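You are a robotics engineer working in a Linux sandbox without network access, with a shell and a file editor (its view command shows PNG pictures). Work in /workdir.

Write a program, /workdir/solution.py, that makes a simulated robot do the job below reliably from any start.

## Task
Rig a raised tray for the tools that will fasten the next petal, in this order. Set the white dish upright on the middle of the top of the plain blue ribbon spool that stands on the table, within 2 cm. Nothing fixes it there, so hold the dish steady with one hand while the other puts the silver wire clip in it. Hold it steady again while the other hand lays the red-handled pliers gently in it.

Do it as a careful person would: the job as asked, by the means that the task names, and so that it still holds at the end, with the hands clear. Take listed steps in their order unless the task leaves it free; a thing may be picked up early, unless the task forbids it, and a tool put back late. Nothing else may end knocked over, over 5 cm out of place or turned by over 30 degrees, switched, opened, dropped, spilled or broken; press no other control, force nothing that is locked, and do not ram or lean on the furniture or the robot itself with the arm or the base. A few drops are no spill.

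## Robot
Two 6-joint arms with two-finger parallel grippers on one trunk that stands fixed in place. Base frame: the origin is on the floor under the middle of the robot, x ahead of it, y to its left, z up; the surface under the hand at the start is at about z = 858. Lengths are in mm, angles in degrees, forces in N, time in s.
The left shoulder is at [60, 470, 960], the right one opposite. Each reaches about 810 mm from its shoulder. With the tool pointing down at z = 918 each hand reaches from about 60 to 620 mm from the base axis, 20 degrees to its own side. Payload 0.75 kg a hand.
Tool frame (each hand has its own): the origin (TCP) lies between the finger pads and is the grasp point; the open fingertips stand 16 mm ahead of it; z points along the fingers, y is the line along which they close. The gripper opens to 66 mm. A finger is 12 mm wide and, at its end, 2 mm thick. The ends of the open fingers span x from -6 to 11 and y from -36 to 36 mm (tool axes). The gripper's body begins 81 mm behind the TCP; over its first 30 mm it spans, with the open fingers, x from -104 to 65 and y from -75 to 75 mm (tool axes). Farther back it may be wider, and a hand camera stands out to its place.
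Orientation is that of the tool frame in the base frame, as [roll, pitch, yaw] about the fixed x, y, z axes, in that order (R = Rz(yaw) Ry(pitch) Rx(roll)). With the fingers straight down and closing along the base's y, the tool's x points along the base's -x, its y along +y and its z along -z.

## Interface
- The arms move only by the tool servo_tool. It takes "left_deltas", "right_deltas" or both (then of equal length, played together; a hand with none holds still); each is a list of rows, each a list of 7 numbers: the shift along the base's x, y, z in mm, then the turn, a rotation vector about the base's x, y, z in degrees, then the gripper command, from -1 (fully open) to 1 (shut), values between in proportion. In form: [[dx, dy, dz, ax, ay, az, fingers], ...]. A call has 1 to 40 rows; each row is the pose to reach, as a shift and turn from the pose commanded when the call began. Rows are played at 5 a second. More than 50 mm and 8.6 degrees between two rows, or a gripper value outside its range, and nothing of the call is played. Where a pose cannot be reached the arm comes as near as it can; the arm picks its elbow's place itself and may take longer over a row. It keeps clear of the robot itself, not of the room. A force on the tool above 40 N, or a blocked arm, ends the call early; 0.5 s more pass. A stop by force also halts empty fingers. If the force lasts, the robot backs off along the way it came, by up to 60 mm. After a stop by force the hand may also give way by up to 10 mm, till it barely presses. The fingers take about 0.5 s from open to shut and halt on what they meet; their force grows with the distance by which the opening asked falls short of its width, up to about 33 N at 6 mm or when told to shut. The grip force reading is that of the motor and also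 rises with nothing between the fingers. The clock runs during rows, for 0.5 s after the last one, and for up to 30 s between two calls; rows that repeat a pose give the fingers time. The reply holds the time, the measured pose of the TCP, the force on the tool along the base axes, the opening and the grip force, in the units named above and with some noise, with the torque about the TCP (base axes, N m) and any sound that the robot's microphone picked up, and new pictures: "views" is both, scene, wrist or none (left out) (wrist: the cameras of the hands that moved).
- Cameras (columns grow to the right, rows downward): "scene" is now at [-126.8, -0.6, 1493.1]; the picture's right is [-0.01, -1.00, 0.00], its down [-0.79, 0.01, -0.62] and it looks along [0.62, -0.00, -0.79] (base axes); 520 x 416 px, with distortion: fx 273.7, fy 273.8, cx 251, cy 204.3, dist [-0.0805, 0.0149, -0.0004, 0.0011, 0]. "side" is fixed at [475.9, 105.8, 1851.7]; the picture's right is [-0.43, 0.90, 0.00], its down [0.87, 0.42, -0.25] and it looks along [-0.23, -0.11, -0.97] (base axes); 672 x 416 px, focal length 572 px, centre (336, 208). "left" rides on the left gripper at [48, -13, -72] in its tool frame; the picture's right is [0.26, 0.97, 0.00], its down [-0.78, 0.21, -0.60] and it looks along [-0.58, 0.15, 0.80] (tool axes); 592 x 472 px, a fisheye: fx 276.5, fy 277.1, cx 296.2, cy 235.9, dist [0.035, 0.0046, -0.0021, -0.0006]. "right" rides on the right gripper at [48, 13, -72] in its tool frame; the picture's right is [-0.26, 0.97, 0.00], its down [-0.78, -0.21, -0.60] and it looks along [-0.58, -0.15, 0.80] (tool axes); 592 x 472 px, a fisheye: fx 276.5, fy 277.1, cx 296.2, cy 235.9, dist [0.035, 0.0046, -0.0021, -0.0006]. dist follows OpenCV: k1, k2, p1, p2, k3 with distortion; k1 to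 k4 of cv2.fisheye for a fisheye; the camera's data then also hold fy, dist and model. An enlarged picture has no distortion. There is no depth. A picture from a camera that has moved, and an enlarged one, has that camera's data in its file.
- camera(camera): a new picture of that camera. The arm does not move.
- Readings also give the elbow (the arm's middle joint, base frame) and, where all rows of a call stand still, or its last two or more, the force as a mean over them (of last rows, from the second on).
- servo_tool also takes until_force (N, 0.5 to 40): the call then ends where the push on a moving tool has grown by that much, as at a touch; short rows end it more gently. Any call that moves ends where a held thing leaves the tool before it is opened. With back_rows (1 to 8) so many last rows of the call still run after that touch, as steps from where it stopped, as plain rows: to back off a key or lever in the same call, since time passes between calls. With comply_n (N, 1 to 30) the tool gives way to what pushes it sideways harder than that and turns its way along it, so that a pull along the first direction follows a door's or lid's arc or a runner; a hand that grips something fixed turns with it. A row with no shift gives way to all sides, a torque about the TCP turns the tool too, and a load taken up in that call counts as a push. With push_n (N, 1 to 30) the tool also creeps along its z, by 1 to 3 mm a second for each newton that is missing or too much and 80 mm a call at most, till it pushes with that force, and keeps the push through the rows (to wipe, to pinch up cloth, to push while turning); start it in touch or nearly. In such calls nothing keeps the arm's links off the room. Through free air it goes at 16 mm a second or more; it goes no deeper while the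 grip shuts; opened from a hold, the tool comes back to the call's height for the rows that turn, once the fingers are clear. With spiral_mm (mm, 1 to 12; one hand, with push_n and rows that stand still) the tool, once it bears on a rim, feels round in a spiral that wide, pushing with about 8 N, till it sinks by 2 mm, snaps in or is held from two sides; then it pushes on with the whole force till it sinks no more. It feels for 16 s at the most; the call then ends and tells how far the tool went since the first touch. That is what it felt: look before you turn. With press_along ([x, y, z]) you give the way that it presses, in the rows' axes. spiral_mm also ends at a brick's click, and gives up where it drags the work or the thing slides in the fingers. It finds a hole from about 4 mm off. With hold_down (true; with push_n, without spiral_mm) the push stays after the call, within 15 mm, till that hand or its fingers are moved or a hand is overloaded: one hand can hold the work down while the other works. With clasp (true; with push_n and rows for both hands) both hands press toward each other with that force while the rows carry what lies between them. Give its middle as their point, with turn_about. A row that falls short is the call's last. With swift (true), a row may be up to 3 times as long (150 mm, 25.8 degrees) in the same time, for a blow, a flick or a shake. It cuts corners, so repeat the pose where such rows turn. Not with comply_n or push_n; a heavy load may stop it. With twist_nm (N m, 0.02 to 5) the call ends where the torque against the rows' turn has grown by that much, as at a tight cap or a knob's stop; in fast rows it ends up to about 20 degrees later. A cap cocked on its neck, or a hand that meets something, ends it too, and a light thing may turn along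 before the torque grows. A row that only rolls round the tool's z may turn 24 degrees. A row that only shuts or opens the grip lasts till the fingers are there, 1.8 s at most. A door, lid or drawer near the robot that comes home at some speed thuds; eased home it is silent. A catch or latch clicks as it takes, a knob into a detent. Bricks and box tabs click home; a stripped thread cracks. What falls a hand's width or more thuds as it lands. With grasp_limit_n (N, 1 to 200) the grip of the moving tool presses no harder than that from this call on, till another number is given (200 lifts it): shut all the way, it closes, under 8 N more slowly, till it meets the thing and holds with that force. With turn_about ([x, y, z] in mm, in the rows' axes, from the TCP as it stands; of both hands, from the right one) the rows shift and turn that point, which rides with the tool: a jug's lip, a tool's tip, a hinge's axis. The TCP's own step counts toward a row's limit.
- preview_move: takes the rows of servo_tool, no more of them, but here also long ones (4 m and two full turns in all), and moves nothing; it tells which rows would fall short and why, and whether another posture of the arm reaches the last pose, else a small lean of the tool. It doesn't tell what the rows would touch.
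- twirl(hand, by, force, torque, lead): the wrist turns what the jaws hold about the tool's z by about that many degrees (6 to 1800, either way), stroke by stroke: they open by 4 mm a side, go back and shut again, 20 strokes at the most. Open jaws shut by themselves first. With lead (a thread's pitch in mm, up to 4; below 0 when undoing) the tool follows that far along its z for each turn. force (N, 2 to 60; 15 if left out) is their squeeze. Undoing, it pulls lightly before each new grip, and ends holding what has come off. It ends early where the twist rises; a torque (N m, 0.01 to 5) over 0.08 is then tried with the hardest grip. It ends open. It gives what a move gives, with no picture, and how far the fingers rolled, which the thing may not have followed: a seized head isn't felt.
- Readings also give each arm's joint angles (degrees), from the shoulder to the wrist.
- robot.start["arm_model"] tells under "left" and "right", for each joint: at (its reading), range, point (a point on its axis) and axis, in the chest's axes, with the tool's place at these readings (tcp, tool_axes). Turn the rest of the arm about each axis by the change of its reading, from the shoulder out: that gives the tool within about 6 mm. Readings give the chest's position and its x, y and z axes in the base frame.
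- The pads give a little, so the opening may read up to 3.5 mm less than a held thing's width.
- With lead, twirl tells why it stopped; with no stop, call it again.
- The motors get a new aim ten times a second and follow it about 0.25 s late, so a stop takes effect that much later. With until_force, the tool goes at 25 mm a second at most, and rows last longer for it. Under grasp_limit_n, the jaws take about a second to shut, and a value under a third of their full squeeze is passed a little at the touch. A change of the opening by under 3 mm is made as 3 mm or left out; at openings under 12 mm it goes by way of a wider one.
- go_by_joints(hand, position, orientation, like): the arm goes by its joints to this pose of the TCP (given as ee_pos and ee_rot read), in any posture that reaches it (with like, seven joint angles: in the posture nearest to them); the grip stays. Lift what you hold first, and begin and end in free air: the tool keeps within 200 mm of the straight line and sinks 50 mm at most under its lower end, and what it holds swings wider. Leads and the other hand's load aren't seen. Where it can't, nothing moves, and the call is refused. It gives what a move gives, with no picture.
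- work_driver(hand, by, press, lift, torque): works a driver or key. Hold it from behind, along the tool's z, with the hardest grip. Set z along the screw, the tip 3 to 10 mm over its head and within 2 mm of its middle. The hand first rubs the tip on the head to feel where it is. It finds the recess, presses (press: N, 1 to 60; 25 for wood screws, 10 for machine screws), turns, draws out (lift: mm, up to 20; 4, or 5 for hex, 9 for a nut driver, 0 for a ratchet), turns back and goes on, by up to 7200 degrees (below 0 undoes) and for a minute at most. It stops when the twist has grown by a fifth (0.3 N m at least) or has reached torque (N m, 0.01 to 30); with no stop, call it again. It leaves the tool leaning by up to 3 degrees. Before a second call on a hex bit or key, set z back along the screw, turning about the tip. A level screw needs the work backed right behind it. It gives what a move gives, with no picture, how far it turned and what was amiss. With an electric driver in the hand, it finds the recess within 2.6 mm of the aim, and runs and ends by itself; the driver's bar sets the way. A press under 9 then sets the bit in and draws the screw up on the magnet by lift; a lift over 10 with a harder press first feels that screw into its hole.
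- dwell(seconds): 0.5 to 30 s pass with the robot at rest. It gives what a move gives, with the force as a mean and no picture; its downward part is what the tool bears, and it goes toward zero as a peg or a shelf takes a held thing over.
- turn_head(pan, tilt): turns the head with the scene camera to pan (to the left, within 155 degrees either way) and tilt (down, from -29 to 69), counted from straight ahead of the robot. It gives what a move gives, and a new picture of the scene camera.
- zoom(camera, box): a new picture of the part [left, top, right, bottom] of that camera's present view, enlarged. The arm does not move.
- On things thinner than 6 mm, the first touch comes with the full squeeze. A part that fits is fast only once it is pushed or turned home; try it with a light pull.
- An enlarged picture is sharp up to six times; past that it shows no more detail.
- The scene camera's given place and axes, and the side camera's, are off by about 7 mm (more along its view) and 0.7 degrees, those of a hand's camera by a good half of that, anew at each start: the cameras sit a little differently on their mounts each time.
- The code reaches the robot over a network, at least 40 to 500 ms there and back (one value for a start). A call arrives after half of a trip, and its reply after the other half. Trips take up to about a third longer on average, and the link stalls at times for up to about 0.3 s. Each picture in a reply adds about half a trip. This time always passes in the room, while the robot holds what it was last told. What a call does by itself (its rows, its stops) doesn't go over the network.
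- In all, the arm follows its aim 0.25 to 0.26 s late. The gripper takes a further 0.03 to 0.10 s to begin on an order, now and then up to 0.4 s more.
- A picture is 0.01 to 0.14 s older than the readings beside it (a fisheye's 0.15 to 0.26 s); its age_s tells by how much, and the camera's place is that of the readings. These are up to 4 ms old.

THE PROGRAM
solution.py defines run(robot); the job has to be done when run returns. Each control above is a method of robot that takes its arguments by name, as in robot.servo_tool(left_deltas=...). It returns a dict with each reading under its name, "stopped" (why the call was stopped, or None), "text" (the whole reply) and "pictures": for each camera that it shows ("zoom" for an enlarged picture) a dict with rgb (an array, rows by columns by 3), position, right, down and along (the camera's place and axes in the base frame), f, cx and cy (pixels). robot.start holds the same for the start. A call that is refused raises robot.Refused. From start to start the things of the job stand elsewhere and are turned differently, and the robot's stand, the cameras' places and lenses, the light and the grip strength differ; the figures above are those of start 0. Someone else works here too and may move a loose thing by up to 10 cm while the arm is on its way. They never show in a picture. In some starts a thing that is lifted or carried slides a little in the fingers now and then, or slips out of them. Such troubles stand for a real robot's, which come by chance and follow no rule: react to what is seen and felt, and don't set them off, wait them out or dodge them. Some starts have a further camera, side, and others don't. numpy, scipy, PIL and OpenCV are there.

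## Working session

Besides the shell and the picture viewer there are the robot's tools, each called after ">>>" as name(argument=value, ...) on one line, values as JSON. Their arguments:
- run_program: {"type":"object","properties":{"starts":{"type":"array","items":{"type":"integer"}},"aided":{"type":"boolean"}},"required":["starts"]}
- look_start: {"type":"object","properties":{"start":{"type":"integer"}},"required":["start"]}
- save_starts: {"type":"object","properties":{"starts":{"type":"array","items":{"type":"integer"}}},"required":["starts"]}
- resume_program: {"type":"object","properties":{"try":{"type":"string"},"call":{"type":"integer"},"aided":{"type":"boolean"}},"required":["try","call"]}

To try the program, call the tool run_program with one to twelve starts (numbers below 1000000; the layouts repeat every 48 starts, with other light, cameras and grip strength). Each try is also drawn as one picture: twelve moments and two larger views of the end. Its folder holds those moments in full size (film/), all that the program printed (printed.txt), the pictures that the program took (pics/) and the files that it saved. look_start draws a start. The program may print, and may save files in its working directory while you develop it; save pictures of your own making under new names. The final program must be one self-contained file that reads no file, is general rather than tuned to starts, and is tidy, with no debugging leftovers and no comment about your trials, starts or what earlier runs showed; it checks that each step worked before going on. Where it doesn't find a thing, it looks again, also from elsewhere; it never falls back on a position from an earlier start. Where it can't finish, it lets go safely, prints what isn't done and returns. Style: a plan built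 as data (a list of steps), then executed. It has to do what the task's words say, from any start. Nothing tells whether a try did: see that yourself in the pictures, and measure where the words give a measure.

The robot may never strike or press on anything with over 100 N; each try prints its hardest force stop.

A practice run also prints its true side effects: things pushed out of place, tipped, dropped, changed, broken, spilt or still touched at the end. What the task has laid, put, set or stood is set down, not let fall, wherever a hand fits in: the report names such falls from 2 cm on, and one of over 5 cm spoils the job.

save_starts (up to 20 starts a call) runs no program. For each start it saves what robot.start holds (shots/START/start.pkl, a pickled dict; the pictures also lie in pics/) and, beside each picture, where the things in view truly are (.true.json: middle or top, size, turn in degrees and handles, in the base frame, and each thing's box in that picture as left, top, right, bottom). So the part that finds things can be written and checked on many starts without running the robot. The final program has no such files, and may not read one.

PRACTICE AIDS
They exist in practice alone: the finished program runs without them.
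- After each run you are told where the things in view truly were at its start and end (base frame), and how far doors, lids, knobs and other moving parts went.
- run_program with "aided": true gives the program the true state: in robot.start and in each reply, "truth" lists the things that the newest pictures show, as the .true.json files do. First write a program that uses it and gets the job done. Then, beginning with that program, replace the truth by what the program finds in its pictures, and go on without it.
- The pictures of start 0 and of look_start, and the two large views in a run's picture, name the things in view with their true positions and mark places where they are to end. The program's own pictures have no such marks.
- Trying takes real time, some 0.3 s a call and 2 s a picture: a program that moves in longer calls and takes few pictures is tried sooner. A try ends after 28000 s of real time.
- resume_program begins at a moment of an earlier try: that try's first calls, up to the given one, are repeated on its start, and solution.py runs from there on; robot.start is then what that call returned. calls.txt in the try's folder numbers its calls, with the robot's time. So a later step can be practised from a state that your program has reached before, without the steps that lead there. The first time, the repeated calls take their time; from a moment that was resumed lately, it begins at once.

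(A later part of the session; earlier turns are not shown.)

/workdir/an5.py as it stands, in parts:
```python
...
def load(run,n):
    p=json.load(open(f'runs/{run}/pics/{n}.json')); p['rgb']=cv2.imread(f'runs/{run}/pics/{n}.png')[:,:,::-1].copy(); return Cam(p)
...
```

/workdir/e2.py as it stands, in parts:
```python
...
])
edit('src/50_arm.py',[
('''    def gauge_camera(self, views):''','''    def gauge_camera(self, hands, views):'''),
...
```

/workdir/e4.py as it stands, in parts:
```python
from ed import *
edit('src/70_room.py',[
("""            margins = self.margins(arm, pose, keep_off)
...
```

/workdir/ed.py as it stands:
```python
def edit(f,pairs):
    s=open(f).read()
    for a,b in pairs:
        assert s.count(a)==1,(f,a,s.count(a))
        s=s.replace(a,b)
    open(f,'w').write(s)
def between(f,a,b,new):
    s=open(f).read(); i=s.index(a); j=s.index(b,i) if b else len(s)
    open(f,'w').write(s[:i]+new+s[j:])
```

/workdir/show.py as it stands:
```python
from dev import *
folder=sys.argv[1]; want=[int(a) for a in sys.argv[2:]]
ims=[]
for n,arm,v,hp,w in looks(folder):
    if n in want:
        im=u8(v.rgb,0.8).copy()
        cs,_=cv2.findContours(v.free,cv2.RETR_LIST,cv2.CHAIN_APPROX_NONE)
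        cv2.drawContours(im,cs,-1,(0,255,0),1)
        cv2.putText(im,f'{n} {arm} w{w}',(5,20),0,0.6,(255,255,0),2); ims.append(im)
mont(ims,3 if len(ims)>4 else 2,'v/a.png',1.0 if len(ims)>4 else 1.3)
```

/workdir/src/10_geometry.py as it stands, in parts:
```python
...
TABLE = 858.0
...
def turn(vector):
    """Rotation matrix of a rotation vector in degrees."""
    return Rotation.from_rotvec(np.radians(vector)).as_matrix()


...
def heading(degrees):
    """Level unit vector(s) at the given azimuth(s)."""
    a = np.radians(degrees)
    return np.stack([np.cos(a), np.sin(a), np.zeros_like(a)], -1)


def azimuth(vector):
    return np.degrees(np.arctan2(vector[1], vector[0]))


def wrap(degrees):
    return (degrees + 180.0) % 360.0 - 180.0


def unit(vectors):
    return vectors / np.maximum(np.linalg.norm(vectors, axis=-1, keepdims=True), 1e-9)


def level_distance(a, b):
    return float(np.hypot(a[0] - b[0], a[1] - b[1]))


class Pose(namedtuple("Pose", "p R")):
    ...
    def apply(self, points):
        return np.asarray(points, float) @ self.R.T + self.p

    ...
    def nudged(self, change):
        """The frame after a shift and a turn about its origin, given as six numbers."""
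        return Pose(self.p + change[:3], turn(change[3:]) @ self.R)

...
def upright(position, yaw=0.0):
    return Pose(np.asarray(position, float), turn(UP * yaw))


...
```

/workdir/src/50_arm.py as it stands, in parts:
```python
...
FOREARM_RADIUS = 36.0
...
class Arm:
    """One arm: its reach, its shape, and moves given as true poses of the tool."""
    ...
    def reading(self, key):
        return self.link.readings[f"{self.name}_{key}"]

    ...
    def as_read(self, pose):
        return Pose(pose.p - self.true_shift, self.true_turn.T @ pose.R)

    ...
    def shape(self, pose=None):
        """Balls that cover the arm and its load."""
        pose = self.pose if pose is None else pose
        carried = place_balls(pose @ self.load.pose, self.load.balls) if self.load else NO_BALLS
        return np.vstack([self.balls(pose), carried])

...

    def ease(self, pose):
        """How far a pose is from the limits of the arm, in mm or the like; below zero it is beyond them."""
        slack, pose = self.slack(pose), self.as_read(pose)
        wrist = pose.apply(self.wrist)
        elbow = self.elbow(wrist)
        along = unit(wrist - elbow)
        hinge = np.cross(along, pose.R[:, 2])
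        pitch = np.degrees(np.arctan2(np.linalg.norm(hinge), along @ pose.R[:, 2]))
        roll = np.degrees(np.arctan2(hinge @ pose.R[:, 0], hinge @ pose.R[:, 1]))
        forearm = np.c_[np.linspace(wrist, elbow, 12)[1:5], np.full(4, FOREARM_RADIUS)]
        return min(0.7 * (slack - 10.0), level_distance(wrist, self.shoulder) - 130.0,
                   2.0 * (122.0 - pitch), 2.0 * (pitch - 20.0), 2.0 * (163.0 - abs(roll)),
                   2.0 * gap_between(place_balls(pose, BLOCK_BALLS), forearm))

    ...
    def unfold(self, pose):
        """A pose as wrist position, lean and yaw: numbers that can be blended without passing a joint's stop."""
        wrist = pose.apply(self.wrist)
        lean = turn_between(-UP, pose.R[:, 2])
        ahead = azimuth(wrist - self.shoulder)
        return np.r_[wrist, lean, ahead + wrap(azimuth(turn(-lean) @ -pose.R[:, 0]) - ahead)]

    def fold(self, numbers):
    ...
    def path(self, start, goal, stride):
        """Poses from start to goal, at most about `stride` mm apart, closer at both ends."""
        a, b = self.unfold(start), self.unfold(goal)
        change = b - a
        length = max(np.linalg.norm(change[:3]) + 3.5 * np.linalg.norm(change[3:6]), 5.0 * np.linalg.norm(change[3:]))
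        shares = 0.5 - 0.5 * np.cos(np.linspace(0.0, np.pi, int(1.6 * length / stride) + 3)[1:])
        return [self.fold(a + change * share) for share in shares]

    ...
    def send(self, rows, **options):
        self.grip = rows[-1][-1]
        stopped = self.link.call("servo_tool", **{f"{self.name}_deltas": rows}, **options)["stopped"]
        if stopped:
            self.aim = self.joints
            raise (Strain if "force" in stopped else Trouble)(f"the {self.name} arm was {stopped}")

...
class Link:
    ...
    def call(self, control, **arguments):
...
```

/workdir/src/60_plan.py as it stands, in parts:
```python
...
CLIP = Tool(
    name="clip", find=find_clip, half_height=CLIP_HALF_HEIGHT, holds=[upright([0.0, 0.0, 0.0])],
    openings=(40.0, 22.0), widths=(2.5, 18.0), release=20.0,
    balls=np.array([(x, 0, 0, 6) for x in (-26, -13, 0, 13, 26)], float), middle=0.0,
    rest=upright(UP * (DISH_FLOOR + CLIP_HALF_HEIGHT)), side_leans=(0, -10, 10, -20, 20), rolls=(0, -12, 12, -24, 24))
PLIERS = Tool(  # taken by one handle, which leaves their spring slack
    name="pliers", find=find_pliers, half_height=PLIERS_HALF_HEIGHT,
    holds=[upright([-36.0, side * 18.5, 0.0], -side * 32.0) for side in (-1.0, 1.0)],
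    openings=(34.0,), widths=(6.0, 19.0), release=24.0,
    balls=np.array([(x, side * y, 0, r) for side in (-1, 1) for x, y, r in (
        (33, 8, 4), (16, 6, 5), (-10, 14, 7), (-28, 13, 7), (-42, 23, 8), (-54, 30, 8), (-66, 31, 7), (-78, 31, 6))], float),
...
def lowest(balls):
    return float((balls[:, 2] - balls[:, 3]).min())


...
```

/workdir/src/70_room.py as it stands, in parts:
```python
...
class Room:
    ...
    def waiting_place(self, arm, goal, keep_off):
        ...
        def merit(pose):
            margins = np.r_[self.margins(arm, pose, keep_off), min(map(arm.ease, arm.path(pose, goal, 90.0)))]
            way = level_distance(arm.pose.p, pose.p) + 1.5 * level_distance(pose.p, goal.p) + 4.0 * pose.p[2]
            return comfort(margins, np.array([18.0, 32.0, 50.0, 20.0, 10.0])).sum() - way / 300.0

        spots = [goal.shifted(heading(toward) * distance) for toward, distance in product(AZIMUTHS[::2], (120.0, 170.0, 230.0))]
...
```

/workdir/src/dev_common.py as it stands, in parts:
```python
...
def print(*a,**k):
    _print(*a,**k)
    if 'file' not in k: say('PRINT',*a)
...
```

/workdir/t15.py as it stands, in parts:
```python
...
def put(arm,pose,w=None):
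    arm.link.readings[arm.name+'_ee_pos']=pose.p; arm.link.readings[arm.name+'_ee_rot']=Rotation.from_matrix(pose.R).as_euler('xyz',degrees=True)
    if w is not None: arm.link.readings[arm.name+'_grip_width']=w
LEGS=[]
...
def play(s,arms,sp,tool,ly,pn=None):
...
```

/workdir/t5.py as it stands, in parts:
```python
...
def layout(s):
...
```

```bash
cd /workdir && cat src/10_geometry.py && cat rep.py && python3 rep.py 019 | cut -c1-200
```

```text
from collections import namedtuple
from copy import copy
from functools import partial
from itertools import cycle, dropwhile, product

import cv2
import numpy as np
from scipy.ndimage import map_coordinates
from scipy.optimize import least_squares, minimize
from scipy.spatial.distance import cdist
from scipy.spatial.transform import Rotation

# ----------------------------------------------------------------------------
# Sizes (mm) and geometry
# ----------------------------------------------------------------------------
TABLE = 858.0
WORK_MIDDLE, WORK_HALF = np.array([410.0, 0.0, TABLE]), np.array([200.0, 470.0])
SPOOL_RADIUS, SPOOL_HEIGHT, SPOOL_FLANGE, SPOOL_BORE = 50.0, 68.0, 2.0, 12.8
DISH_RADIUS, DISH_HEIGHT, DISH_FLOOR, BELLY_RADIUS, BELLY_HEIGHT = 55.0, 33.0, 4.0, 51.3, 17.8
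FINGERTIP, PAD_MIDDLE, FULL_OPENING = 16.0, 2.5, 66.0

UP = np.array([0.0, 0.0, 1.0])
TOOL_DOWN = np.diag([-1.0, 1.0, -1.0])


class Trouble(Exception):
    """A step did not work out."""


class Strain(Trouble):
    """A move was stopped for the force on the tool."""


def turn(vector):
    """Rotation matrix of a rotation vector in degrees."""
    return Rotation.from_rotvec(np.radians(vector)).as_matrix()


def turn_vector(matrix):
    return np.degrees(Rotation.from_matrix(matrix).as_rotvec())


def turn_between(a, b):
    """Shortest rotation vector that takes the unit vector a to b."""
    axis = np.cross(a, b)
    size = np.linalg.norm(axis)
    return axis / max(size, 1e-9) * np.degrees(np.arctan2(size, np.dot(a, b)))


def heading(degrees):
    """Level unit vector(s) at the given azimuth(s)."""
    a = np.radians(degrees)
    return np.stack([np.cos(a), np.sin(a), np.zeros_like(a)], -1)


def azimuth(vector):
    return np.degrees(np.arctan2(vector[1], vector[0]))


def wrap(degrees):
    return (degrees + 180.0) % 360.0 - 180.0


def unit(vectors):
    return vectors / np.maximum(np.linalg.norm(vectors, axis=-1, keepdims=True), 1e-9)


def level_distance(a, b):
    return float(np.hypot(a[0] - b[0], a[1] - b[1]))


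class Pose(namedtuple("Pose", "p R")):
    """Position and axes (columns of R) of a frame."""

    def __matmul__(self, other):
        return Pose(self.p + self.R @ other.p, self.R @ other.R)

    def inverse(self):
        return Pose(-self.R.T @ self.p, self.R.T)

    def apply(self, points):
        return np.asarray(points, float) @ self.R.T + self.p

    def shifted(self, shift):
        return Pose(self.p + shift, self.R)

    def backed(self, distance):
        """The frame drawn back along its own z."""
        return self.shifted(-distance * self.R[:, 2])

    def nudged(self, change):
        """The frame after a shift and a turn about its origin, given as six numbers."""
        return Pose(self.p + change[:3], turn(change[3:]) @ self.R)

    def way_to(self, other):
        """The six numbers that nudge this frame onto another."""
        return np.r_[other.p - self.p, turn_vector(other.R @ self.R.T)]

    @property
    def yaw(self):
        return float(azimuth(self.R[:, 0]))

    @property
    def tilt(self):
        return float(np.degrees(np.arccos(np.clip(self.R[2, 2], -1.0, 1.0))))


def upright(position, yaw=0.0):
    return Pose(np.asarray(position, float), turn(UP * yaw))


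def on_table(position, yaw=0.0, height=0.0):
    return upright([position[0], position[1], TABLE + height], yaw)


def turned(vector):
    return Pose(np.zeros(3), turn(vector))


def tool_axes(yaw, lean=0.0, toward=0.0):
    """Fingers down at this yaw, then the wrist leant toward an azimuth."""
    return turn(heading(toward + 90.0) * lean) @ turn(UP * yaw) @ TOOL_DOWN


"""Compact report of run folders."""
import sys,re,glob,numpy as np
def rep(f):
    T={}; out=[]; last=None; t=0; ev=[]
    for l in open(f+'/dev.txt'):
        m=re.match(r' *(\d+) +(\d+) (.*)',l)
        if not m: out.append(l.rstrip()[:150]); continue
        n,t,x=int(m[1]),int(m[2]),m[3].strip()
        m=re.match(r'TRUE (\w+) \((.*)\) (\S+) (\S+)',x)
        if m: T[m[1]]=(np.array(eval(m[2])),float(m[3]),float(m[4])); continue
        if x.startswith('spool <'):
            off=re.search(r'off (\S+)',x)[1]
            tr=(T['dish'][0]-T['spool'][0])[:2] if 'dish' in T and 'spool' in T else ''
            ev.append(f'[{n}: off {off}'+(f' true {np.hypot(*tr):.0f}' if len(tr) else '')+']')
        elif x.startswith('> ') and x.split()[1] in ('take_dish','centre_dish','take_tool','put_down'): ev.append(x[2:].split('<')[0].strip())
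        elif x.startswith('shut'): ev.append('w'+x.split()[2])
        elif x.startswith('-> False'): ev.append(f'NOTOUCH@{n}')
        elif x.startswith(('PRINT','STOPPED','SOUND')): ev.append(f'\n   {n} {x[:110]}\n  ')
        elif '= None' in x and x.startswith('follow'): ev.append(f'{x.split()[0]}:None@{n}')
    print(f[5:],t,'s',' '.join(ev).rstrip()); 
    for o in out: print('  !',o)
for a in sys.argv[1:]:
    for f in sorted(glob.glob(f'runs/{a}*')): rep(f)
019_start10 423 s [6: off 205.2 true 206] take_dish w2.2 [50: off 9.2 true 9] centre_dish w2.9 [69: off 3.7 true 4] take_tool clip w8.8 w3.0 [124: off 9.8 true 11] take_tool pliers w11.8 w3.2 [180: of
   182 PRINT Done: the dish stands on the spool with the clip and the pliers in it.
019_start12 415 s [6: off 200.4 true 199] take_dish w3.1 [49: off 2.4 true 3] take_tool clip w10.9 w4.1 [101: off 0.6 true 2] take_tool pliers w12.2 w5.1 [155: off 0.2 true 1] 
   157 PRINT Done: the dish stands on the spool with the clip and the pliers in it.
019_start13 435 s [6: off 226.3 true 227] take_dish w2.8 [51: off 5.2 true 6] take_tool clip w9.2 w5.3 [105: off 4.6 true 6] take_tool pliers w13.4 w2.5 [155: off 9.3 true 9] 
   157 PRINT Done: the dish stands on the spool with the clip and the pliers in it.
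019_start17 517 s [6: off 307.0 true 309] take_dish follow_dish:None@23 
   23 PRINT Trouble: the dish is not where it was.
   follow_dish:None@29 [30: off 228.2 true 230] take_dish w2.2 [60: off 4.8 true 5] take_tool clip w9.2 w5.2 [112: off 2.2 true 0] take_tool pliers w12.2 w3.3 [176: off 1.0 true 2] 
   178 PRINT Done: the dish stands on the spool with the clip and the pliers in it.
019_start18 392 s [6: off 170.3 true 170] take_dish w3.6 [50: off 0.8 true 1] take_tool clip w9.4 w2.6 [101: off 1.4 true 2] take_tool pliers 
   110 PRINT Trouble: something has moved the pliers.
   [116: off 1.4 true 2] take_tool pliers w12.1 w4.1 [170: off 0.9 true 2] 
   172 PRINT Done: the dish stands on the spool with the clip and the pliers in it.
019_start37 742 s [6: off 237.2 true 239] take_dish w3.8 [49: off 0.9 true 2] take_tool clip w9.0 w5.2 [99: off 6.0 true 7] take_tool pliers w11.9 w2.3 follow_dish:None@140 
   150 PRINT Trouble: the left hand does not get to its place.
   put_down left 
   172 PRINT While letting go: the left hand does not get to its place.
   put_down left [206: off 7.1 true 8] follow_dish:None@212 
   212 PRINT Trouble: the dish is not where it was.
   [218: off 6.9 true 8] follow_dish:None@229 
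   229 PRINT Trouble: the dish is not where it was.
   [235: off 7.2 true 8] follow_dish:None@240 
   240 PRINT Trouble: the dish is not where it was.
   [246: off 7.1 true 8] follow_dish:None@251 
   251 PRINT Trouble: the dish is not where it was.
   [257: off 7.0 true 8] follow_dish:None@262 
   262 PRINT Trouble: the dish is not where it was.
   [268: off 7.1 true 8] follow_dish:None@273 
   273 PRINT Trouble: the dish is not where it was.
   [279: off 7.1 true 8] follow_dish:None@284 
   284 PRINT Trouble: the dish is not where it was.
   [290: off 7.2 true 8] follow_dish:None@295 
   295 PRINT Trouble: the dish is not where it was.
   [301: off 7.2 true 8] follow_dish:None@306 
   306 PRINT Trouble: the dish is not where it was.
   [312: off 7.1 true 8] follow_dish:None@317 
   317 PRINT Trouble: the dish is not where it was.
   [323: off 7.1 true 8] follow_dish:None@328 
   328 PRINT Trouble: the dish is not where it was.
   [334: off 6.9 true 8] 
   336 PRINT Not done: the pliers lie in the dish.
019_start6 451 s [6: off 203.2 true 201] take_dish w2.9 [48: off 2.2 true 1] take_tool clip w9.5 w2.7 [103: off 4.9 true 4] take_tool pliers w12.2 
   125 STOPPED stopped in row 13 (left hand): the held thing left the tool; the commanded pose is now the measured on
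   
   125 PRINT Trouble: the left arm was stopped in row 13 (left hand): the held thing left the tool; the commanded pos
   [132: off 4.9 true 4] take_tool pliers w15.6 w3.1 [185: off 7.8 true 6] 
   187 PRINT Done: the dish stands on the spool with the clip and the pliers in it.
019_start8 487 s [6: off 269.4 true 268] take_dish follow_dish:None@21 
   21 PRINT Trouble: the dish is not where it was.
   follow_dish:None@27 [27: off 322.4 true 321] take_dish w3.8 [58: off 4.9 true 4] take_tool clip w9.5 w3.0 [109: off 2.5 true 2] take_tool pliers w11.9 
   127 STOPPED stopped in row 9 (left hand): the held thing left the tool; the commanded pose is now the measured one
   
   127 PRINT Trouble: the left arm was stopped in row 9 (left hand): the held thing left the tool; the commanded pose
   [134: off 3.2 true 2] take_tool pliers w16.5 
   152 STOPPED stopped in row 9 (left hand): the held thing left the tool; the commanded pose is now the measured one
   
   152 PRINT Trouble: the left arm was stopped in row 9 (left hand): the held thing left the tool; the commanded pose
   [159: off 2.4 true 2] take_tool pliers w12.2 w1.9 [211: off 4.1 true 4] 
   213 PRINT Done: the dish stands on the spool with the clip and the pliers in it.
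```

```bash
cd /workdir && awk '$1>=119 && $1<=129 || $1>=144 && $1<=154' runs/019_start8/dev.txt | grep -v "outline\|match" | cut -c1-190; echo; awk '$1>=118 && $1<=127' runs/019_start6/dev.txt | grep -v "outline\|match" | cut -c1-190; grep -l "held thing left" runs/01[3-9]*/dev.txt
```

```text
119   277     move left by 21/1 to [414.6 340.7 884.1] err [-0.4  0.6  1.5] 0.4 ease 74 slack 141 w 34.0
124   288     feel left lim 28.0 drift [0.5 0.7] 0.0/6 6.1/6 12.5/6 18.4/7 19.7/7 19.7/7
124   288     -> True
125   288     look left <[414.7 342.1 873.1] y179 t159.4> w 34.0
125   288     fit_pliers = (<[368.8 338.8 869.9] y-149 t0.0>, 0.94) 
125   288     sight <[368.8 338.8 864.5] y-149 t0.0> shift [-0.8  7.9 -7.5] miss [ 0.1  1.1  5.4 -0.1 -0.4 -0.3] True
126   293     shut left 11.9 moved [-0.5 -1.5  0.2] force [2.0, -1.8, 7.1]
127   295 STOPPED stopped in row 9 (left hand): the held thing left the tool; the commanded pose is now the measured one [[-0.2, 0.2, 0.0], [1.6, 0.8, 1.6]]
127   295       TRUE pliers (400.0, 324.0, 864.0) -158.0 0
127   295 PRINT Trouble: the left arm was stopped in row 9 (left hand): the held thing left the tool; the commanded pose is now the measured one.
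127   295 > let_go_safely
128   298     move left by 40/0 to [415.2 341.7 940.2] err [ 1.1 -0.4 -3.9] 0.3 ease 56 slack 123 w 0.0
128   298 > survey
129   304     move left by 229/21 to [ 270.  430. 1088.] err [0.8 0.9 1.4] 0.8 ease 48 slack 206 w 0.0
144   332     look left <[392.6 371.6 908.3] y62 t151.7> w 34.0
144   332     fit_pliers = (<[370.8 334.1 863.9] y-150 t0.0>, 0.94) 
144   332     sight <[370.8 334.1 864.5] y-150 t0.0> shift [-1.4  7.4 -3.2] miss [ -1.3   0.9 -32.3   0.    0.3   0. ] True
145   335     move left by 21/0 to [394.2 371.5 887.6] err [-0.5  0.3 -0. ] 0.2 ease 74 slack 209 w 34.0
149   344     feel left lim 28.0 drift [0.  0.2] 0.0/7 6.2/8 12.6/6 13.4/8 13.3/9
149   344     -> True
150   344     look left <[393.7 372.  876.6] y62 t152.0> w 34.0
150   344     fit_pliers = (<[371.8 333.  865.6] y-149 t0.0>, 0.90) 
150   344     sight <[371.8 333.  864.5] y-149 t0.0> shift [-1.4  7.4 -1.9] miss [-0.1  1.6  1.1 -0.3 -0.2  0.9] True
151   348       TRUE pliers (402.0, 323.0, 864.0) -160.0 0
151   348     shut left 16.5 moved [ 0.8 -0.6 -0.4] force [-4.7, 1.2, 4.4]
152   351 STOPPED stopped in row 9 (left hand): the held thing left the tool; the commanded pose is now the measured one [[1.1, 0.3, 1.3], [0.3, -0.6, 0.5]]
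152   351       TRUE pliers (411.0, 327.0, 864.0) -160.0 0
152   351 PRINT Trouble: the left arm was stopped in row 9 (left hand): the held thing left the tool; the commanded pose is now the measured one.
152   351 > let_go_safely
153   354     move left by 40/0 to [395.4 371.8 945.9] err [ 0.3 -0.1 -2.7] 0.6 ease 84 slack 188 w 0.0
153   354 > survey
154   362     move left by 200/120 to [ 270.  430. 1088.] err [ 1.5 -0.5 -0.7] 2.2 ease 49 slack 206 w 0.0

120   298     feel left lim 28.0 drift [ 0.  -0.6] 0.0/6 7.3/5 15.6/5 17.2/8 17.2/7
120   298     -> True
121   298     look left <[374.6 241.7 871.4] y117 t144.9> w 33.7
121   298     fit_pliers = (<[351.3 283.7 868.7] y148 t0.0>, 0.94) 
121   298     sight <[351.3 283.7 864.5] y148 t0.0> shift [14.   8.7 -9.2] miss [-0.6 -0.6  4.2  0.1  0.  -0.7] True
122   302       TRUE pliers (347.0, 248.0, 864.0) 137.0 0
122   302     shut left 12.2 moved [-0.4  0.   0. ] force [0.9, -0.5, 6.5]
123   304       TRUE pliers (347.0, 248.0, 894.0) 137.0 1
123   304     move left by 32/0 to [374.2 241.7 899.2] err [ 0.3 -0.8 -2.7] 0.5 ease 40 slack 103 w 12.2
124   304     look left <[374.5 240.9 896.5] y116 t144.4> w 12.2
124   304     fit_pliers = (<[352.6 281.1 896.8] y150 t6.6>, 0.95) 
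124   304 > hold_dish
125   309 STOPPED stopped in row 13 (left hand): the held thing left the tool; the commanded pose is now the measured one [[3.9, -5.8, 0.9], [0.3, 0.3, 0.7]]
125   309       TRUE pliers (336.0, 222.0, 864.0) 127.0 0
125   309 PRINT Trouble: the left arm was stopped in row 13 (left hand): the held thing left the tool; the commanded pose is now the measured one.
125   309 > let_go_safely
126   312     move left by 40/0 to [371.2 214.7 941. ] err [ 0.6 -0.8 -3.2] 0.8 ease 41 slack 94 w 0.0
126   312 > survey
127   318     move left by 282/86 to [ 270.  430. 1088.] err [ 0.  -0.8  1.1] 1.7 ease 47 slack 215 w 0.0
runs/015_start29/dev.txt
runs/016_start21/dev.txt
runs/017_start43/dev.txt
runs/018_start45/dev.txt
runs/019_start6/dev.txt
runs/019_start8/dev.txt
```

```bash
cd /workdir && for f in $(grep -l "held thing left" runs/01[3-9]*/dev.txt); do echo $f; grep -B6 "STOPPED" $f | grep -v "outline\|match\|TRUE" | cut -c1-170; done; python3 show.py runs/019_start8 125 150 175 2>&1 | tail -3; grep "look left" runs/019_start8/dev.txt | tail -8
```

```text
runs/015_start29/dev.txt
134   337     move right by 25/0 to [490.7 -89.2 956.3] err [-0.7  0.1 -1.1] 0.2 ease 53 w 30.0
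135   340     shut right 2.4 moved [1.2 0.7 2.3] force [-2.7, -2.8, -0.6]
135   340 > lay_tool pliers
136   342 STOPPED stopped in row 7 (left hand): the held thing left the tool; the commanded pose is now the measured one [[-0.5, 0.5, -0.2], [0.7, 0.8, 0.7]]
runs/016_start21/dev.txt
133   338     move left by 279/145 to [ 270.  430. 1088.] err [ 0.1 -0.   1.5] 1.9 ease 50 w 15.6
135   349     move left by 410/49 to [ 508.   100.2 1036.8] err [ 4.8 -1.1  3.9] 2.3 ease 10 w 15.6
136   351 STOPPED stopped in row 7 (left hand): the force on the tool passed its limit at 40 N (the readings are from after the stop); the commanded pose is now the measu
136   351 PRINT Trouble: the left arm was stopped (stopped in row 7 (left hand): the force on the tool passed its limit at 40 N (the readings are from after the stop); th
136   351 > let_go_safely
136   351 > put_down left <[381.4 190.7 869.2] y36 t144.8>
137   353 STOPPED stopped in row 5 (left hand): the force on the tool passed its limit at 40 N (the readings are from after the stop); the commanded pose is now the measu
--
140   360     move right by 46/1 to [ 461.9    7.8 1003.1] err [ 1.7  1.2 -2.9] 0.4 ease 22 w 18.4
140   360 > survey
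141   362 STOPPED stopped in row 5 (left hand): the force on the tool passed its limit at 40 N (the readings are from after the stop); the commanded pose is now the measu
--
200   541     move left by 33/4 to [ 509.9   99.1 1007. ] err [-0.2 -0.1 -3.1] 0.5 ease 5 w 15.6
201   541     look left <[ 509.7   99.  1003.9] y-147 t146.4> w 15.6
201   541     fit_pliers = (<[479.3  65.  989.9] y-165 t21.3>, 0.96) 
201   541     follow_dish = <[480.4  63.8 926.5] y0 t2.3> 
201   541     correct left seen-true [-0.5 -3.3  0.5] tilt 0.0 now [ 8.4 16.8 -1.6] [ 2.3 -0.8 -1.1]
202   543 STOPPED stopped in row 4 (left hand): the force on the tool passed its limit at 40 N (the readings are from after the stop); the commanded pose is now the measu
202   543 PRINT Trouble: the left arm was stopped (stopped in row 4 (left hand): the force on the tool passed its limit at 40 N (the readings are from after the stop); th
202   543 > let_go_safely
203   545 STOPPED stopped in row 7 (left hand): the force on the tool passed its limit at 40 N (the readings are from after the stop); the commanded pose is now the measu
--
206   552     move right by 47/1 to [ 464.     7.  1003.1] err [ 0.5 -0.1 -6.8] 0.9 ease 21 w 18.6
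206   552 > survey
207   559     move right by 487/30 to [ 270. -430. 1088.] err [-0.9  0.   2.5] 2.1 ease 50 w 18.6
208   560 STOPPED stopped in row 4 (left hand): the force on the tool passed its limit at 40 N (the readings are from after the stop); the commanded pose is now the measu
208   560 PRINT Trouble: the left arm was stopped (stopped in row 4 (left hand): the force on the tool passed its limit at 40 N (the readings are from after the stop); th
208   560 > let_go_safely
209   563     move left by 17/3 to [ 509.2   98.8 1005.1] err [ 2.7 -2.1 -4.1] 0.1 ease 11 w 15.6
209   563 > put_down left <[377.6 194.7 869.2] y36 t144.5>
210   564 STOPPED stopped in row 4 (left hand): the force on the tool passed its limit at 40 N (the readings are from after the stop); the commanded pose is now the measu
--
253   676     move left by 422/49 to [ 509.2   98.8 1005.1] err [ 1.5 -0.9 -0.1] 1.9 ease 11 w 12.9
253   676 > put_down left <[377.6 194.7 869.2] y36 t144.5>
254   678 STOPPED stopped in row 7 (left hand): the force on the tool passed its limit at 40 N (the readings are from after the stop); the commanded pose is now the measu
254   678 PRINT While letting go: the left arm was stopped (stopped in row 7 (left hand): the force on the tool passed its limit at 40 N (the readings are from after the 
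254   678 > survey
255   684 STOPPED stopped in row 25 (left hand): the held thing left the tool; the commanded pose is now the measured one [[1.4, 0.7, 1.0], [0.5, 0.3, 0.4]]
runs/017_start43/dev.txt
 66   167     shut left 10.1 moved [ 0.3  0.  -0.3] force [-2.0, 2.4, 5.8]
 67   170     move left by 32/0 to [370.2  23.  907.3] err [ 0.9 -1.3 -4.3] 0.4 ease 37 slack 132 w 9.8
 68   170     look left <[371.1  21.7 903. ] y11 t145.9> w 9.8
 68   170 > hold_dish
 68   170 > pinch_dish right (276.00, False, 0.00)
 69   171 STOPPED stopped in row 1 (left hand): the held thing left the tool; the commanded pose is now the measured one [[-2.6, 6.1, -1.8], [1.6, 0.6, 0.9]]
runs/018_start45/dev.txt
131   342     shut left 15.7 moved [-0.6  0.8 -0.4] force [2.6, -0.8, 9.8]
132   345     move left by 32/0 to [427.2 237.1 903.9] err [ 0.  -0.1 -2.3] 0.4 ease 95 slack 152 w 15.7
133   345     look left <[427.2 237.  901.6] y45 t179.6> w 15.7
133   345     fit_pliers = (<[456.1 266.7 892.2] y12 t12.3>, 0.92) 
133   345 > put_down left <[394.7  98.7 874. ] y112 t180.0>
134   349 STOPPED stopped in row 14 (left hand): the held thing left the tool; the commanded pose is now the measured one [[-5.2, 4.8, -2.9], [1.7, 0.7, 0.3]]
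runs/019_start6/dev.txt
122   302     shut left 12.2 moved [-0.4  0.   0. ] force [0.9, -0.5, 6.5]
123   304     move left by 32/0 to [374.2 241.7 899.2] err [ 0.3 -0.8 -2.7] 0.5 ease 40 slack 103 w 12.2
124   304     look left <[374.5 240.9 896.5] y116 t144.4> w 12.2
124   304     fit_pliers = (<[352.6 281.1 896.8] y150 t6.6>, 0.95) 
124   304 > hold_dish
125   309 STOPPED stopped in row 13 (left hand): the held thing left the tool; the commanded pose is now the measured one [[3.9, -5.8, 0.9], [0.3, 0.3, 0.7]]
runs/019_start8/dev.txt
124   288     -> True
125   288     look left <[414.7 342.1 873.1] y179 t159.4> w 34.0
125   288     fit_pliers = (<[368.8 338.8 869.9] y-149 t0.0>, 0.94) 
125   288     sight <[368.8 338.8 864.5] y-149 t0.0> shift [-0.8  7.9 -7.5] miss [ 0.1  1.1  5.4 -0.1 -0.4 -0.3] True
126   293     shut left 11.9 moved [-0.5 -1.5  0.2] force [2.0, -1.8, 7.1]
127   295 STOPPED stopped in row 9 (left hand): the held thing left the tool; the commanded pose is now the measured one [[-0.2, 0.2, 0.0], [1.6, 0.8, 1.6]]
--
150   344     look left <[393.7 372.  876.6] y62 t152.0> w 34.0
150   344     fit_pliers = (<[371.8 333.  865.6] y-149 t0.0>, 0.90) 
150   344     sight <[371.8 333.  864.5] y-149 t0.0> shift [-1.4  7.4 -1.9] miss [-0.1  1.6  1.1 -0.3 -0.2  0.9] True
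151   348     shut left 16.5 moved [ 0.8 -0.6 -0.4] force [-4.7, 1.2, 4.4]
152   351 STOPPED stopped in row 9 (left hand): the held thing left the tool; the commanded pose is now the measured one [[1.1, 0.3, 1.3], [0.3, -0.6, 0.5]]
144   332     look left <[392.6 371.6 908.3] y62 t151.7> w 34.0
150   344     look left <[393.7 372.  876.6] y62 t152.0> w 34.0
163   377     look left <[ 420.3   99.4 1025.8] y-87 t159.3> w 65.9
165   384     look left <[435.7 345.  934.8] y178 t142.3> w 65.9
168   389     look left <[435.6 337.7 901.6] y178 t145.6> w 34.0
174   402     look left <[432.1 338.8 871.4] y179 t145.6> w 34.0
177   408     look left <[431.3 337.2 893.5] y179 t144.8> w 12.2
193   448     look left <[ 413.2   98.9 1010.1] y-87 t158.0> w 11.1
```

View /workdir/v/a.png

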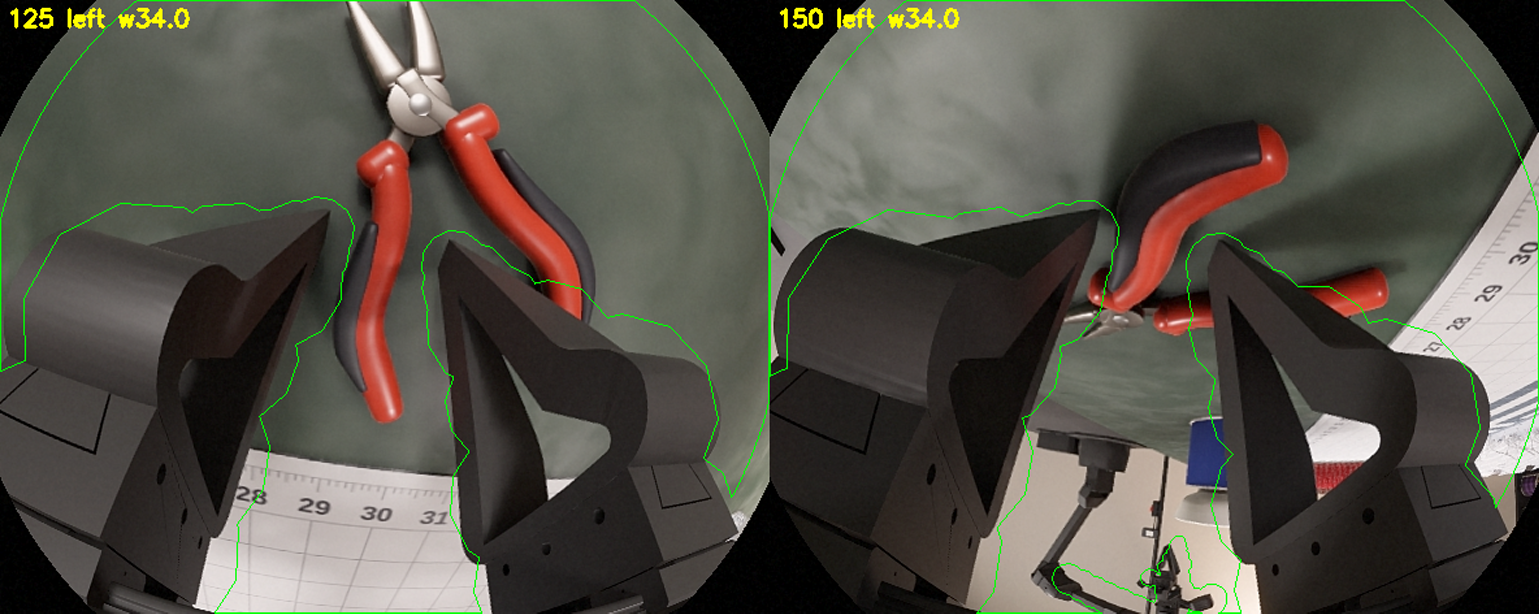

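```bash
cd /workdir && cat > e5.py <<'EOF'
from ed import *
edit('src/50_arm.py',[
('''    def ease(self, pose):
        """How far a pose is from the limits of the arm, in mm or the like; below zero it is beyond them."""
        slack, pose = self.slack(pose), self.as_read(pose)
        wrist = pose.apply(self.wrist)
        elbow = self.elbow(wrist)
        along = unit(wrist - elbow)
        hinge = np.cross(along, pose.R[:, 2])
        pitch = np.degrees(np.arctan2(np.linalg.norm(hinge), along @ pose.R[:, 2]))
        roll = np.degrees(np.arctan2(hinge @ pose.R[:, 0], hinge @ pose.R[:, 1]))
        forearm = np.c_[np.linspace(wrist, elbow, 12)[1:5], np.full(4, FOREARM_RADIUS)]
''','''    def wrist_angles(self, pose):
        """Pitch and roll of the wrist in a pose."""
        pose = self.as_read(pose)
        wrist = pose.apply(self.wrist)
        along = unit(wrist - self.elbow(wrist))
        hinge = np.cross(along, pose.R[:, 2])
        return np.degrees([np.arctan2(np.linalg.norm(hinge), along @ pose.R[:, 2]),
                           np.arctan2(-hinge @ pose.R[:, 0], hinge @ pose.R[:, 1])])

    def ease(self, pose):
        """How far a pose is from the limits of the arm, in mm or the like; below zero it is beyond them."""
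        slack, (pitch, roll), pose = self.slack(pose), self.wrist_angles(pose), self.as_read(pose)
        wrist = pose.apply(self.wrist)
        forearm = np.c_[np.linspace(wrist, self.elbow(wrist), 12)[1:5], np.full(4, FOREARM_RADIUS)]
'''),
('''        ahead = azimuth(wrist - self.shoulder)
        return np.r_[wrist, lean, ahead + wrap(azimuth(turn(-lean) @ -pose.R[:, 0]) - ahead)]
''','''        about = azimuth(wrist - self.shoulder) + self.wrist_angles(pose)[1]
        return np.r_[wrist, lean, about + wrap(azimuth(turn(-lean) @ -pose.R[:, 0]) - about)]
'''),
('''        stopped = self.link.call("servo_tool", **{f"{self.name}_deltas": rows}, **options)["stopped"]
        if stopped:
''','''        reply = self.link.call("servo_tool", **{f"{self.name}_deltas": rows}, **options)
        stopped = reply["stopped"] or "hand out of reach" in reply["text"] and "at the end of its reach"
        if stopped:
'''),
])
edit('src/70_room.py',[
("""            way = level_distance(arm.pose.p, pose.p) + 1.5 * level_distance(pose.p, goal.p) + 4.0 * pose.p[2]
""","""            way = level_distance(arm.pose.p, pose.p) + 1.5 * level_distance(pose.p, goal.p) + 4.0 * pose.p[2]
            way += 12.0 * np.linalg.norm((arm.unfold(pose) - arm.unfold(goal))[3:])
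"""),
])
EOF
python3 e5.py && ./build.sh && python3 - <<'EOF'
from t5 import *
left,right,*_=layout(37)
L=pickle.load(open('runs/019_start37/log.pkl','rb'))
for n,k,r,T in L['calls']:
    if n in (20,30,90,118,120,122,123,124,129,137):
        left.link.readings.update(r)
        for a in (left,right): print(n,a.name,a.wrist_angles(a.pose),a.reading('joint angles')[5:],(a.unfold(a.pose)[-1]-azimuth(a.pose.apply(a.wrist)-a.shoulder)).round(),end=' | ')
        print()
EOF
```

```text
1877 solution.py
20 left [95.6 13.6] [95.7, 13.6] 14.0 | 20 right [73.3 19.4] [73.4, -19.5] 12.0 | 
30 left [95.7 13.6] [95.7, 13.6] 14.0 | 30 right [64.4  5.9] [64.5, -5.9] -5.0 | 
90 left [97.7 14.3] [97.8, 14.4] 14.0 | 90 right [  62.8 -127.9] [62.8, 127.8] -145.0 | 
118 left [84.9 -9.6] [85.0, -9.7] -10.0 | 118 right [97.5 -6.9] [97.5, 6.8] -7.0 | 
120 left [69.9 57.1] [69.9, 57.1] 58.0 | 120 right [97.4 -6.8] [97.5, 6.8] -7.0 | 
122 left [ 43.4 134.1] [43.3, 134.2] 144.0 | 122 right [97.4 -6.8] [97.5, 6.8] -7.0 | 
123 left [ 33.2 159.9] [33.2, 159.8] 184.0 | 123 right [97.4 -6.8] [97.5, 6.8] -7.0 | 
124 left [ 32.6 175. ] [32.5, 175.1] 201.0 | 124 right [97.4 -6.8] [97.5, 6.8] -7.0 | 
129 left [ 30.8 175.5] [30.7, 175.4] 209.0 | 129 right [87.8 -7.1] [87.8, 7.1] -8.0 | 
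137 left [ 25.1 156.7] [25.0, 156.7] 206.0 | 137 right [76.1 -5.2] [76.2, 5.1] -10.0 | 
```

```bash
cd /workdir && cat > e6.py <<'EOF'
from ed import *
edit('src/50_arm.py',[
('''        stopped = reply["stopped"] or "hand out of reach" in reply["text"] and "at the end of its reach"
        if stopped:
            self.aim = self.joints
            raise (Strain if "force" in stopped else Trouble)(f"the {self.name} arm was {stopped}")
''','''        if reply["stopped"] or "hand out of reach" in reply["text"]:
            self.aim = self.joints
            why = reply["stopped"] or "at the end of its reach"
            raise (Strain if "force" in why else Trouble)(f"the {self.name} arm was {why}")
'''),
])
EOF
python3 e6.py && ./build.sh && cat > t17.py <<'EOF'
"""Fuzz: layouts with things moved by up to 10 cm and turned; noisy arrival; least ease on the way."""
import t15
from t15 import *
rng=np.random.default_rng(int(sys.argv[1])); E=[]
def fake(self,goal,stride):
    ps=self.path(self.pose,goal,stride)
    E.append(min(self.ease(p) for p in ps))
    if self.load:
        for p in ps: LEGS.append(lowest(self.shape(p))-TABLE)
    put(self,goal.nudged(rng.normal(0,1,6)*[2,2,2,1,1,1]))
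Arm.move=fake
for i in range(int(sys.argv[2])):
    s=rng.integers(48); left,right,sp,di,cl,pl=layout(s); t0=time.time()
    left.true_shift,right.true_shift=rng.normal(0,6,(2,3)); left.true_turn,right.true_turn=turn(rng.normal(0,2,(2,3)))
    def moved(p):
        while True:
            q=upright(p.p+heading(rng.uniform(0,360))*rng.uniform(0,100),p.yaw+rng.uniform(-30,30))
            if level_distance(q.p,sp.p)>125 and 235<q.p[0]<520: return q
    o=[]
    for tool,ly in ((CLIP,moved(cl)),(PLIERS,moved(pl))):
        del E[:]; r=play(s,(left,right),sp,tool,ly); o.append(f'{ly.p[:2].round()} {ly.yaw:.0f} '+re.sub(r'wait.*\] ','',r)+f' ease {min(E+[99]):.0f}')
    print(f'{s:2d}',' | '.join(o),'%.0fs'%(time.time()-t0),flush=True)
EOF
sed -i '2a import re' t17.py; (timeout 560 python3 t17.py 1 30 > p0.txt 2>&1 & timeout 560 python3 t17.py 2 30 > p1.txt 2>&1; wait) ; cat p0.txt p1.txt | cut -c1-200
```

```text
1877 solution.py
22 [325. -14.] 92  -4.9 l tw -44 top 130 top 130 ease 14 | [414. 357.] 90  -2.1 l tw  72 top 45 top 130 ease 10 12s
24 [400. 121.] 110  -3.6 l tw  -2 top 63 top 146 ease 14 | [332. 254.] 110  -1.8 l tw  76 top 59 top 144 ease 20 9s
 9 [388. 180.] 137  -4.1 l tw  -5 top 32 top 130 ease 19 | [397. 234.] -0  -2.9 l tw -19 top 32 top 130 ease 15 6s
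 2 [346. 205.] -5  -3.5 l tw -31 top 41 top 136 ease 11 | [285. 181.] -172  -1.6 l tw 128 top 41 top 137 ease 12 14s
45 [382.  40.] 174  -3.8 r tw 102 top 165 top 130 ease 13 | [368. 229.] 35 detour(-8)  -3.7 r tw  70 top 32 top 123 ease 10 11s
39 [283.  13.] 72  -3.6 r tw -27 top 44 top 140 ease 15 | [350. 322.] -160  -1.5 l tw 116 top 32 top 130 ease 11 7s
29 [352.  37.] -140  -6.1 l tw 248 top 67 top 139 ease 15 | [371. 307.] -34  -3.3 l tw  39 top 53 top 145 ease 16 10s
44 [350. 106.] -90  -4.5 l tw  18 top 40 top 134 ease 17 | [335. 275.] -74  -2.5 l tw  56 top 40 top 134 ease 13 13s
27 [298. 183.] 145  -3.4 l tw  -1 top 32 top 130 ease 13 | [364. 277.] -77  -2.6 l tw -84 top 36 top 133 ease 12 10s
45 [298. -36.] 162  -3.6 r tw -66 top 132 top 138 ease 10 | [452. 264.] 23 detour(-7)  -3.8 r tw  67 top 130 top 133 ease 12 15s
10 [278. 172.] 52  -3.4 l tw  -4 top 32 top 130 ease 13 | [384. 157.] 131  -3.8 l tw  69 top 32 top 130 ease 17 18s
 0 [288. 266.] 15  -3.4 l tw  33 top 32 top 130 ease 14 | [360. 365.] 129  -1.7 l tw  34 top 45 top 130 ease 13 16s
38 [248.  95.] 49  -3.4 l tw  11 top 45 top 130 ease 15 | [370. 260.] 122  -2.0 l tw  52 top 45 top 132 ease 7 14s
38 [247.  83.] 55  -3.1 r tw -19 top 32 top 130 ease 6 | [344. 308.] 108  -1.9 l tw  66 top 45 top 130 ease 19 15s
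46 [370.  71.] -39  -6.3 l tw  -9 top 32 top 130 ease 14 | [366. 218.] -157  -2.4 l tw  42 top 45 top 130 ease 17 6s
19 [237. 204.] 78  -3.4 l tw -30 top 47 top 137 ease 16 | [463. 211.] 33  -2.5 l tw -75 top 50 top 135 ease 23 15s
16 [255. 253.] 167  -3.8 l tw  97 top 45 top 130 ease 38 | [381. 379.] -73  -2.7 l tw -52 top 32 top 130 ease 32 10s
17 [492.  85.] 80  -4.1 l tw  -8 top 32 top 130 ease 5 | [382. 167.] 18  -1.1 l tw -13 top 173 FAIL at lay ease 4 11s
36 [287. 189.] 101  -3.5 l tw -53 top 32 top 130 ease 35 | [405. 255.] -74  -1.1 l tw   7 top 32 top 130 ease 23 11s
24 [330. 164.] 112  -3.6 l tw -16 top 35 top 134 ease 14 | [373. 336.] 113  -1.9 l tw  74 top 47 top 131 ease 18 7s
33 [348. 264.] -105  -3.6 l tw  33 top 38 top 134 ease 21 | [457. 168.] -40  -1.2 l tw  -3 top 37 top 135 ease 6 14s
 1 [359.   5.] 13  -4.9 r tw  47 top 49 top 140 ease 8 | [440. 215.] -133  -2.3 l tw  23 top 32 top 131 ease 6 9s
 5 [289. -10.] 56  -3.4 r tw  -8 top 32 top 130 ease 13 | [271. 279.] 92  -2.2 l tw  94 top 45 top 123 ease 18 8s
46 [375. 109.] -49  -6.3 l tw   1 top 32 top 130 ease 20 | [356. 250.] -108  -2.4 l tw  -7 top 32 top 130 ease 18 5s
36 [354. 207.] 105  -3.5 l tw -57 top 32 top 130 ease 31 | [419. 287.] -37  -1.2 l tw -42 top 32 top 130 ease 13 17s
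32 [280.  87.] 134  -4.0 l tw -62 top 130 top 130 ease 15 | [295. 272.] 56  -2.2 l tw 106 top 46 top 123 ease 14 10s
37 [301.  90.] -31  -3.4 l tw  -5 top 41 top 134 ease 13 | [283. 326.] 178  -1.7 l tw   8 top 39 top 123 ease 14 9s
29 [433. 104.] -104  -4.6 l tw  32 top 38 top 131 ease 11 | [402. 216.] -29  -3.5 l tw  35 top 39 top 137 ease 14 7s
36 [357. 186.] 129  -3.7 l tw -57 top 32 top 130 ease 15 | [431. 234.] -40  -1.2 l tw -39 top 32 top 130 ease 14 13s
19 [246. 176.] 85  -3.5 l tw -37 top 32 top 130 ease 14 | [497. 257.] 22  -3.0 l tw -77 top 45 top 130 ease 16 15s
40 [319.  89.] 172  -4.7 r tw  92 top 130 top 130 ease 11 | [499. 224.] 73  -5.7 l tw -77 top 45 top 130 ease 18 9s
12 [294. -41.] 176  -3.5 r tw  52 top 38 top 134 ease 14 | [388. 157.] 27  -2.4 l tw -46 top 32 top 131 ease 18 11s
24 [414. 114.] 130  -3.9 l tw  14 top 32 top 130 ease 32 | [362. 257.] 100  -1.6 l tw -95 top 165 top 190 ease 11 8s
31 [292. -40.] -59  -4.1 r tw -49 top 32 top 130 ease 18 | [409. 182.] -110  -2.3 l tw -17 top 37 top 153 ease 17 10s
29 [367.  54.] -108  -4.6 l tw  36 top 41 top 135 ease 12 | [393. 219.] -15  -4.0 l tw 260 top 48 top 132 ease 18 6s
 7 [268. 253.] 77  -3.6 l tw  31 top 32 top 130 ease 13 | [374. 277.] -78  -1.1 l tw  35 top 32 top 130 ease 13 13s
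16 [237. 252.] 148  -3.8 l tw 104 top 98 top 130 ease 35 | [414. 331.] -88  -1.6 l tw  32 top 32 top 130 ease 4 12s
45 [319.  -4.] 168  -3.9 r tw 108 top 165 top 133 ease 8 | [460. 200.] 17 detour(-10)  -3.8 r tw  90 top 131 top 133 ease 14 14s
33 [300. 165.] -115  -3.6 l tw  43 top 37 top 134 ease 19 | [457. 156.] -57  -1.4 l tw  15 top 39 top 135 ease 18 12s
32 [260. 141.] 116  -3.9 l tw -44 top 32 top 130 ease 13 | [310. 238.] 31  -2.3 l tw 131 top 45 top 123 ease 15 10s
30 [327.  -4.] 72  -5.6 r tw  21 top 32 top 131 ease 13 | [440. 291.] 85  -3.7 l tw 160 top 52 top 136 ease 8 7s
 0 [253. 250.] 39  -3.4 l tw   9 top 32 top 130 ease 15 | [326. 282.] 112  -1.8 l tw  63 top 45 top 130 ease 21 18s
13 [271.  60.] 83  -3.7 r tw  22 top 135 top 135 ease 15 | [300.  89.] -76  -2.6 l tw  58 top 36 top 134 ease 19 11s
 3 [265.  19.] 124  -4.0 l tw -40 top 99 top 132 ease 25 | [407. 346.] 86  -3.5 l tw-116 top 50 top 139 ease 10 12s
25 [355. 124.] -56  -5.0 l tw  22 top 32 top 131 ease 14 | [334. 273.] -106  -2.1 l tw -45 top 36 top 133 ease 19 5s
 3 [242. 112.] 114  -4.0 l tw -30 top 95 top 130 ease 25 | [437. 267.] 88 detour(-15)  -2.3 l tw   6 top 32 top 130 ease 9 15s
42 [381. 176.] -8  -3.9 l tw  80 top 70 top 150 ease 13 | [310. 339.] -69  -2.9 l tw-104 top 69 top 152 ease 17 10s
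45 [286. -36.] -161  -3.7 r tw-103 top 100 top 134 ease 9 | [465. 255.] 32 detour(-12)  -2.8 r tw  26 top 137 top 133 ease 9 14s
32 [301. 171.] 105  -3.5 l tw -45 top 41 top 133 ease 24 | [329. 292.] 57  -2.6 l tw -87 top 48 top 135 ease 28 9s
38 [285. 164.] 87  -3.5 l tw -15 top 32 top 130 ease 22 | [445. 391.] 130  -2.3 l tw 187 top 51 top 134 ease 14 9s
 2 [356. 160.] -33  -3.8 l tw  93 top 45 top 134 ease 14 | [343. 228.] 177  -1.6 l tw 140 top 44 top 136 ease 14 9s
24 [428. 169.] 135  -3.9 l tw  -3 top 44 top 133 ease 31 | [453. 319.] 76  -1.9 l tw  98 top 54 top 138 ease 12 9s
24 [413. 131.] 123  -3.6 l tw -27 top 32 top 130 ease 17 | [345. 234.] 108  -1.9 l tw  78 top 45 top 130 ease 6 6s
 2 [337. 133.] -48  -3.8 l tw  12 top 32 top 130 ease 36 | [306. 216.] -156  -1.7 l tw -18 top 32 top 130 ease 29 8s
40 [328.  29.] 136  -4.7 r tw 128 top 165 top 130 ease 8 | [492. 287.] 90  -5.6 l tw -94 top 45 top 130 ease 15 8s
15 [301. 255.] -103  -4.3 l tw-101 top 45 top 130 ease 9 | [364.  68.] 162 detour(-18)  -1.7 l tw  -3 top 32 top 130 ease -0 16s
 9 [367. 211.] 178  -3.9 l tw 110 top 34 top 135 ease 20 | [354. 392.] -4  -1.8 l tw -41 top 32 top 134 ease 12 10s
14 [315.  59.] 177  -4.2 l tw -45 top 34 top 131 ease 14 | [429. 316.] 141  -2.8 l tw 106 top 47 top 131 ease 17 10s
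21 [295.  88.] -54  -4.2 l tw 138 top 101 top 134 ease 12 | [418. 193.] 6  -3.0 l tw -25 top 46 top 142 ease 15 8s
45 [369.  19.] -177  -3.7 r tw  93 top 165 top 130 ease 13 | [489. 316.] 11  -6.5 l tw-127 top 45 top 130 ease 6 9s
```

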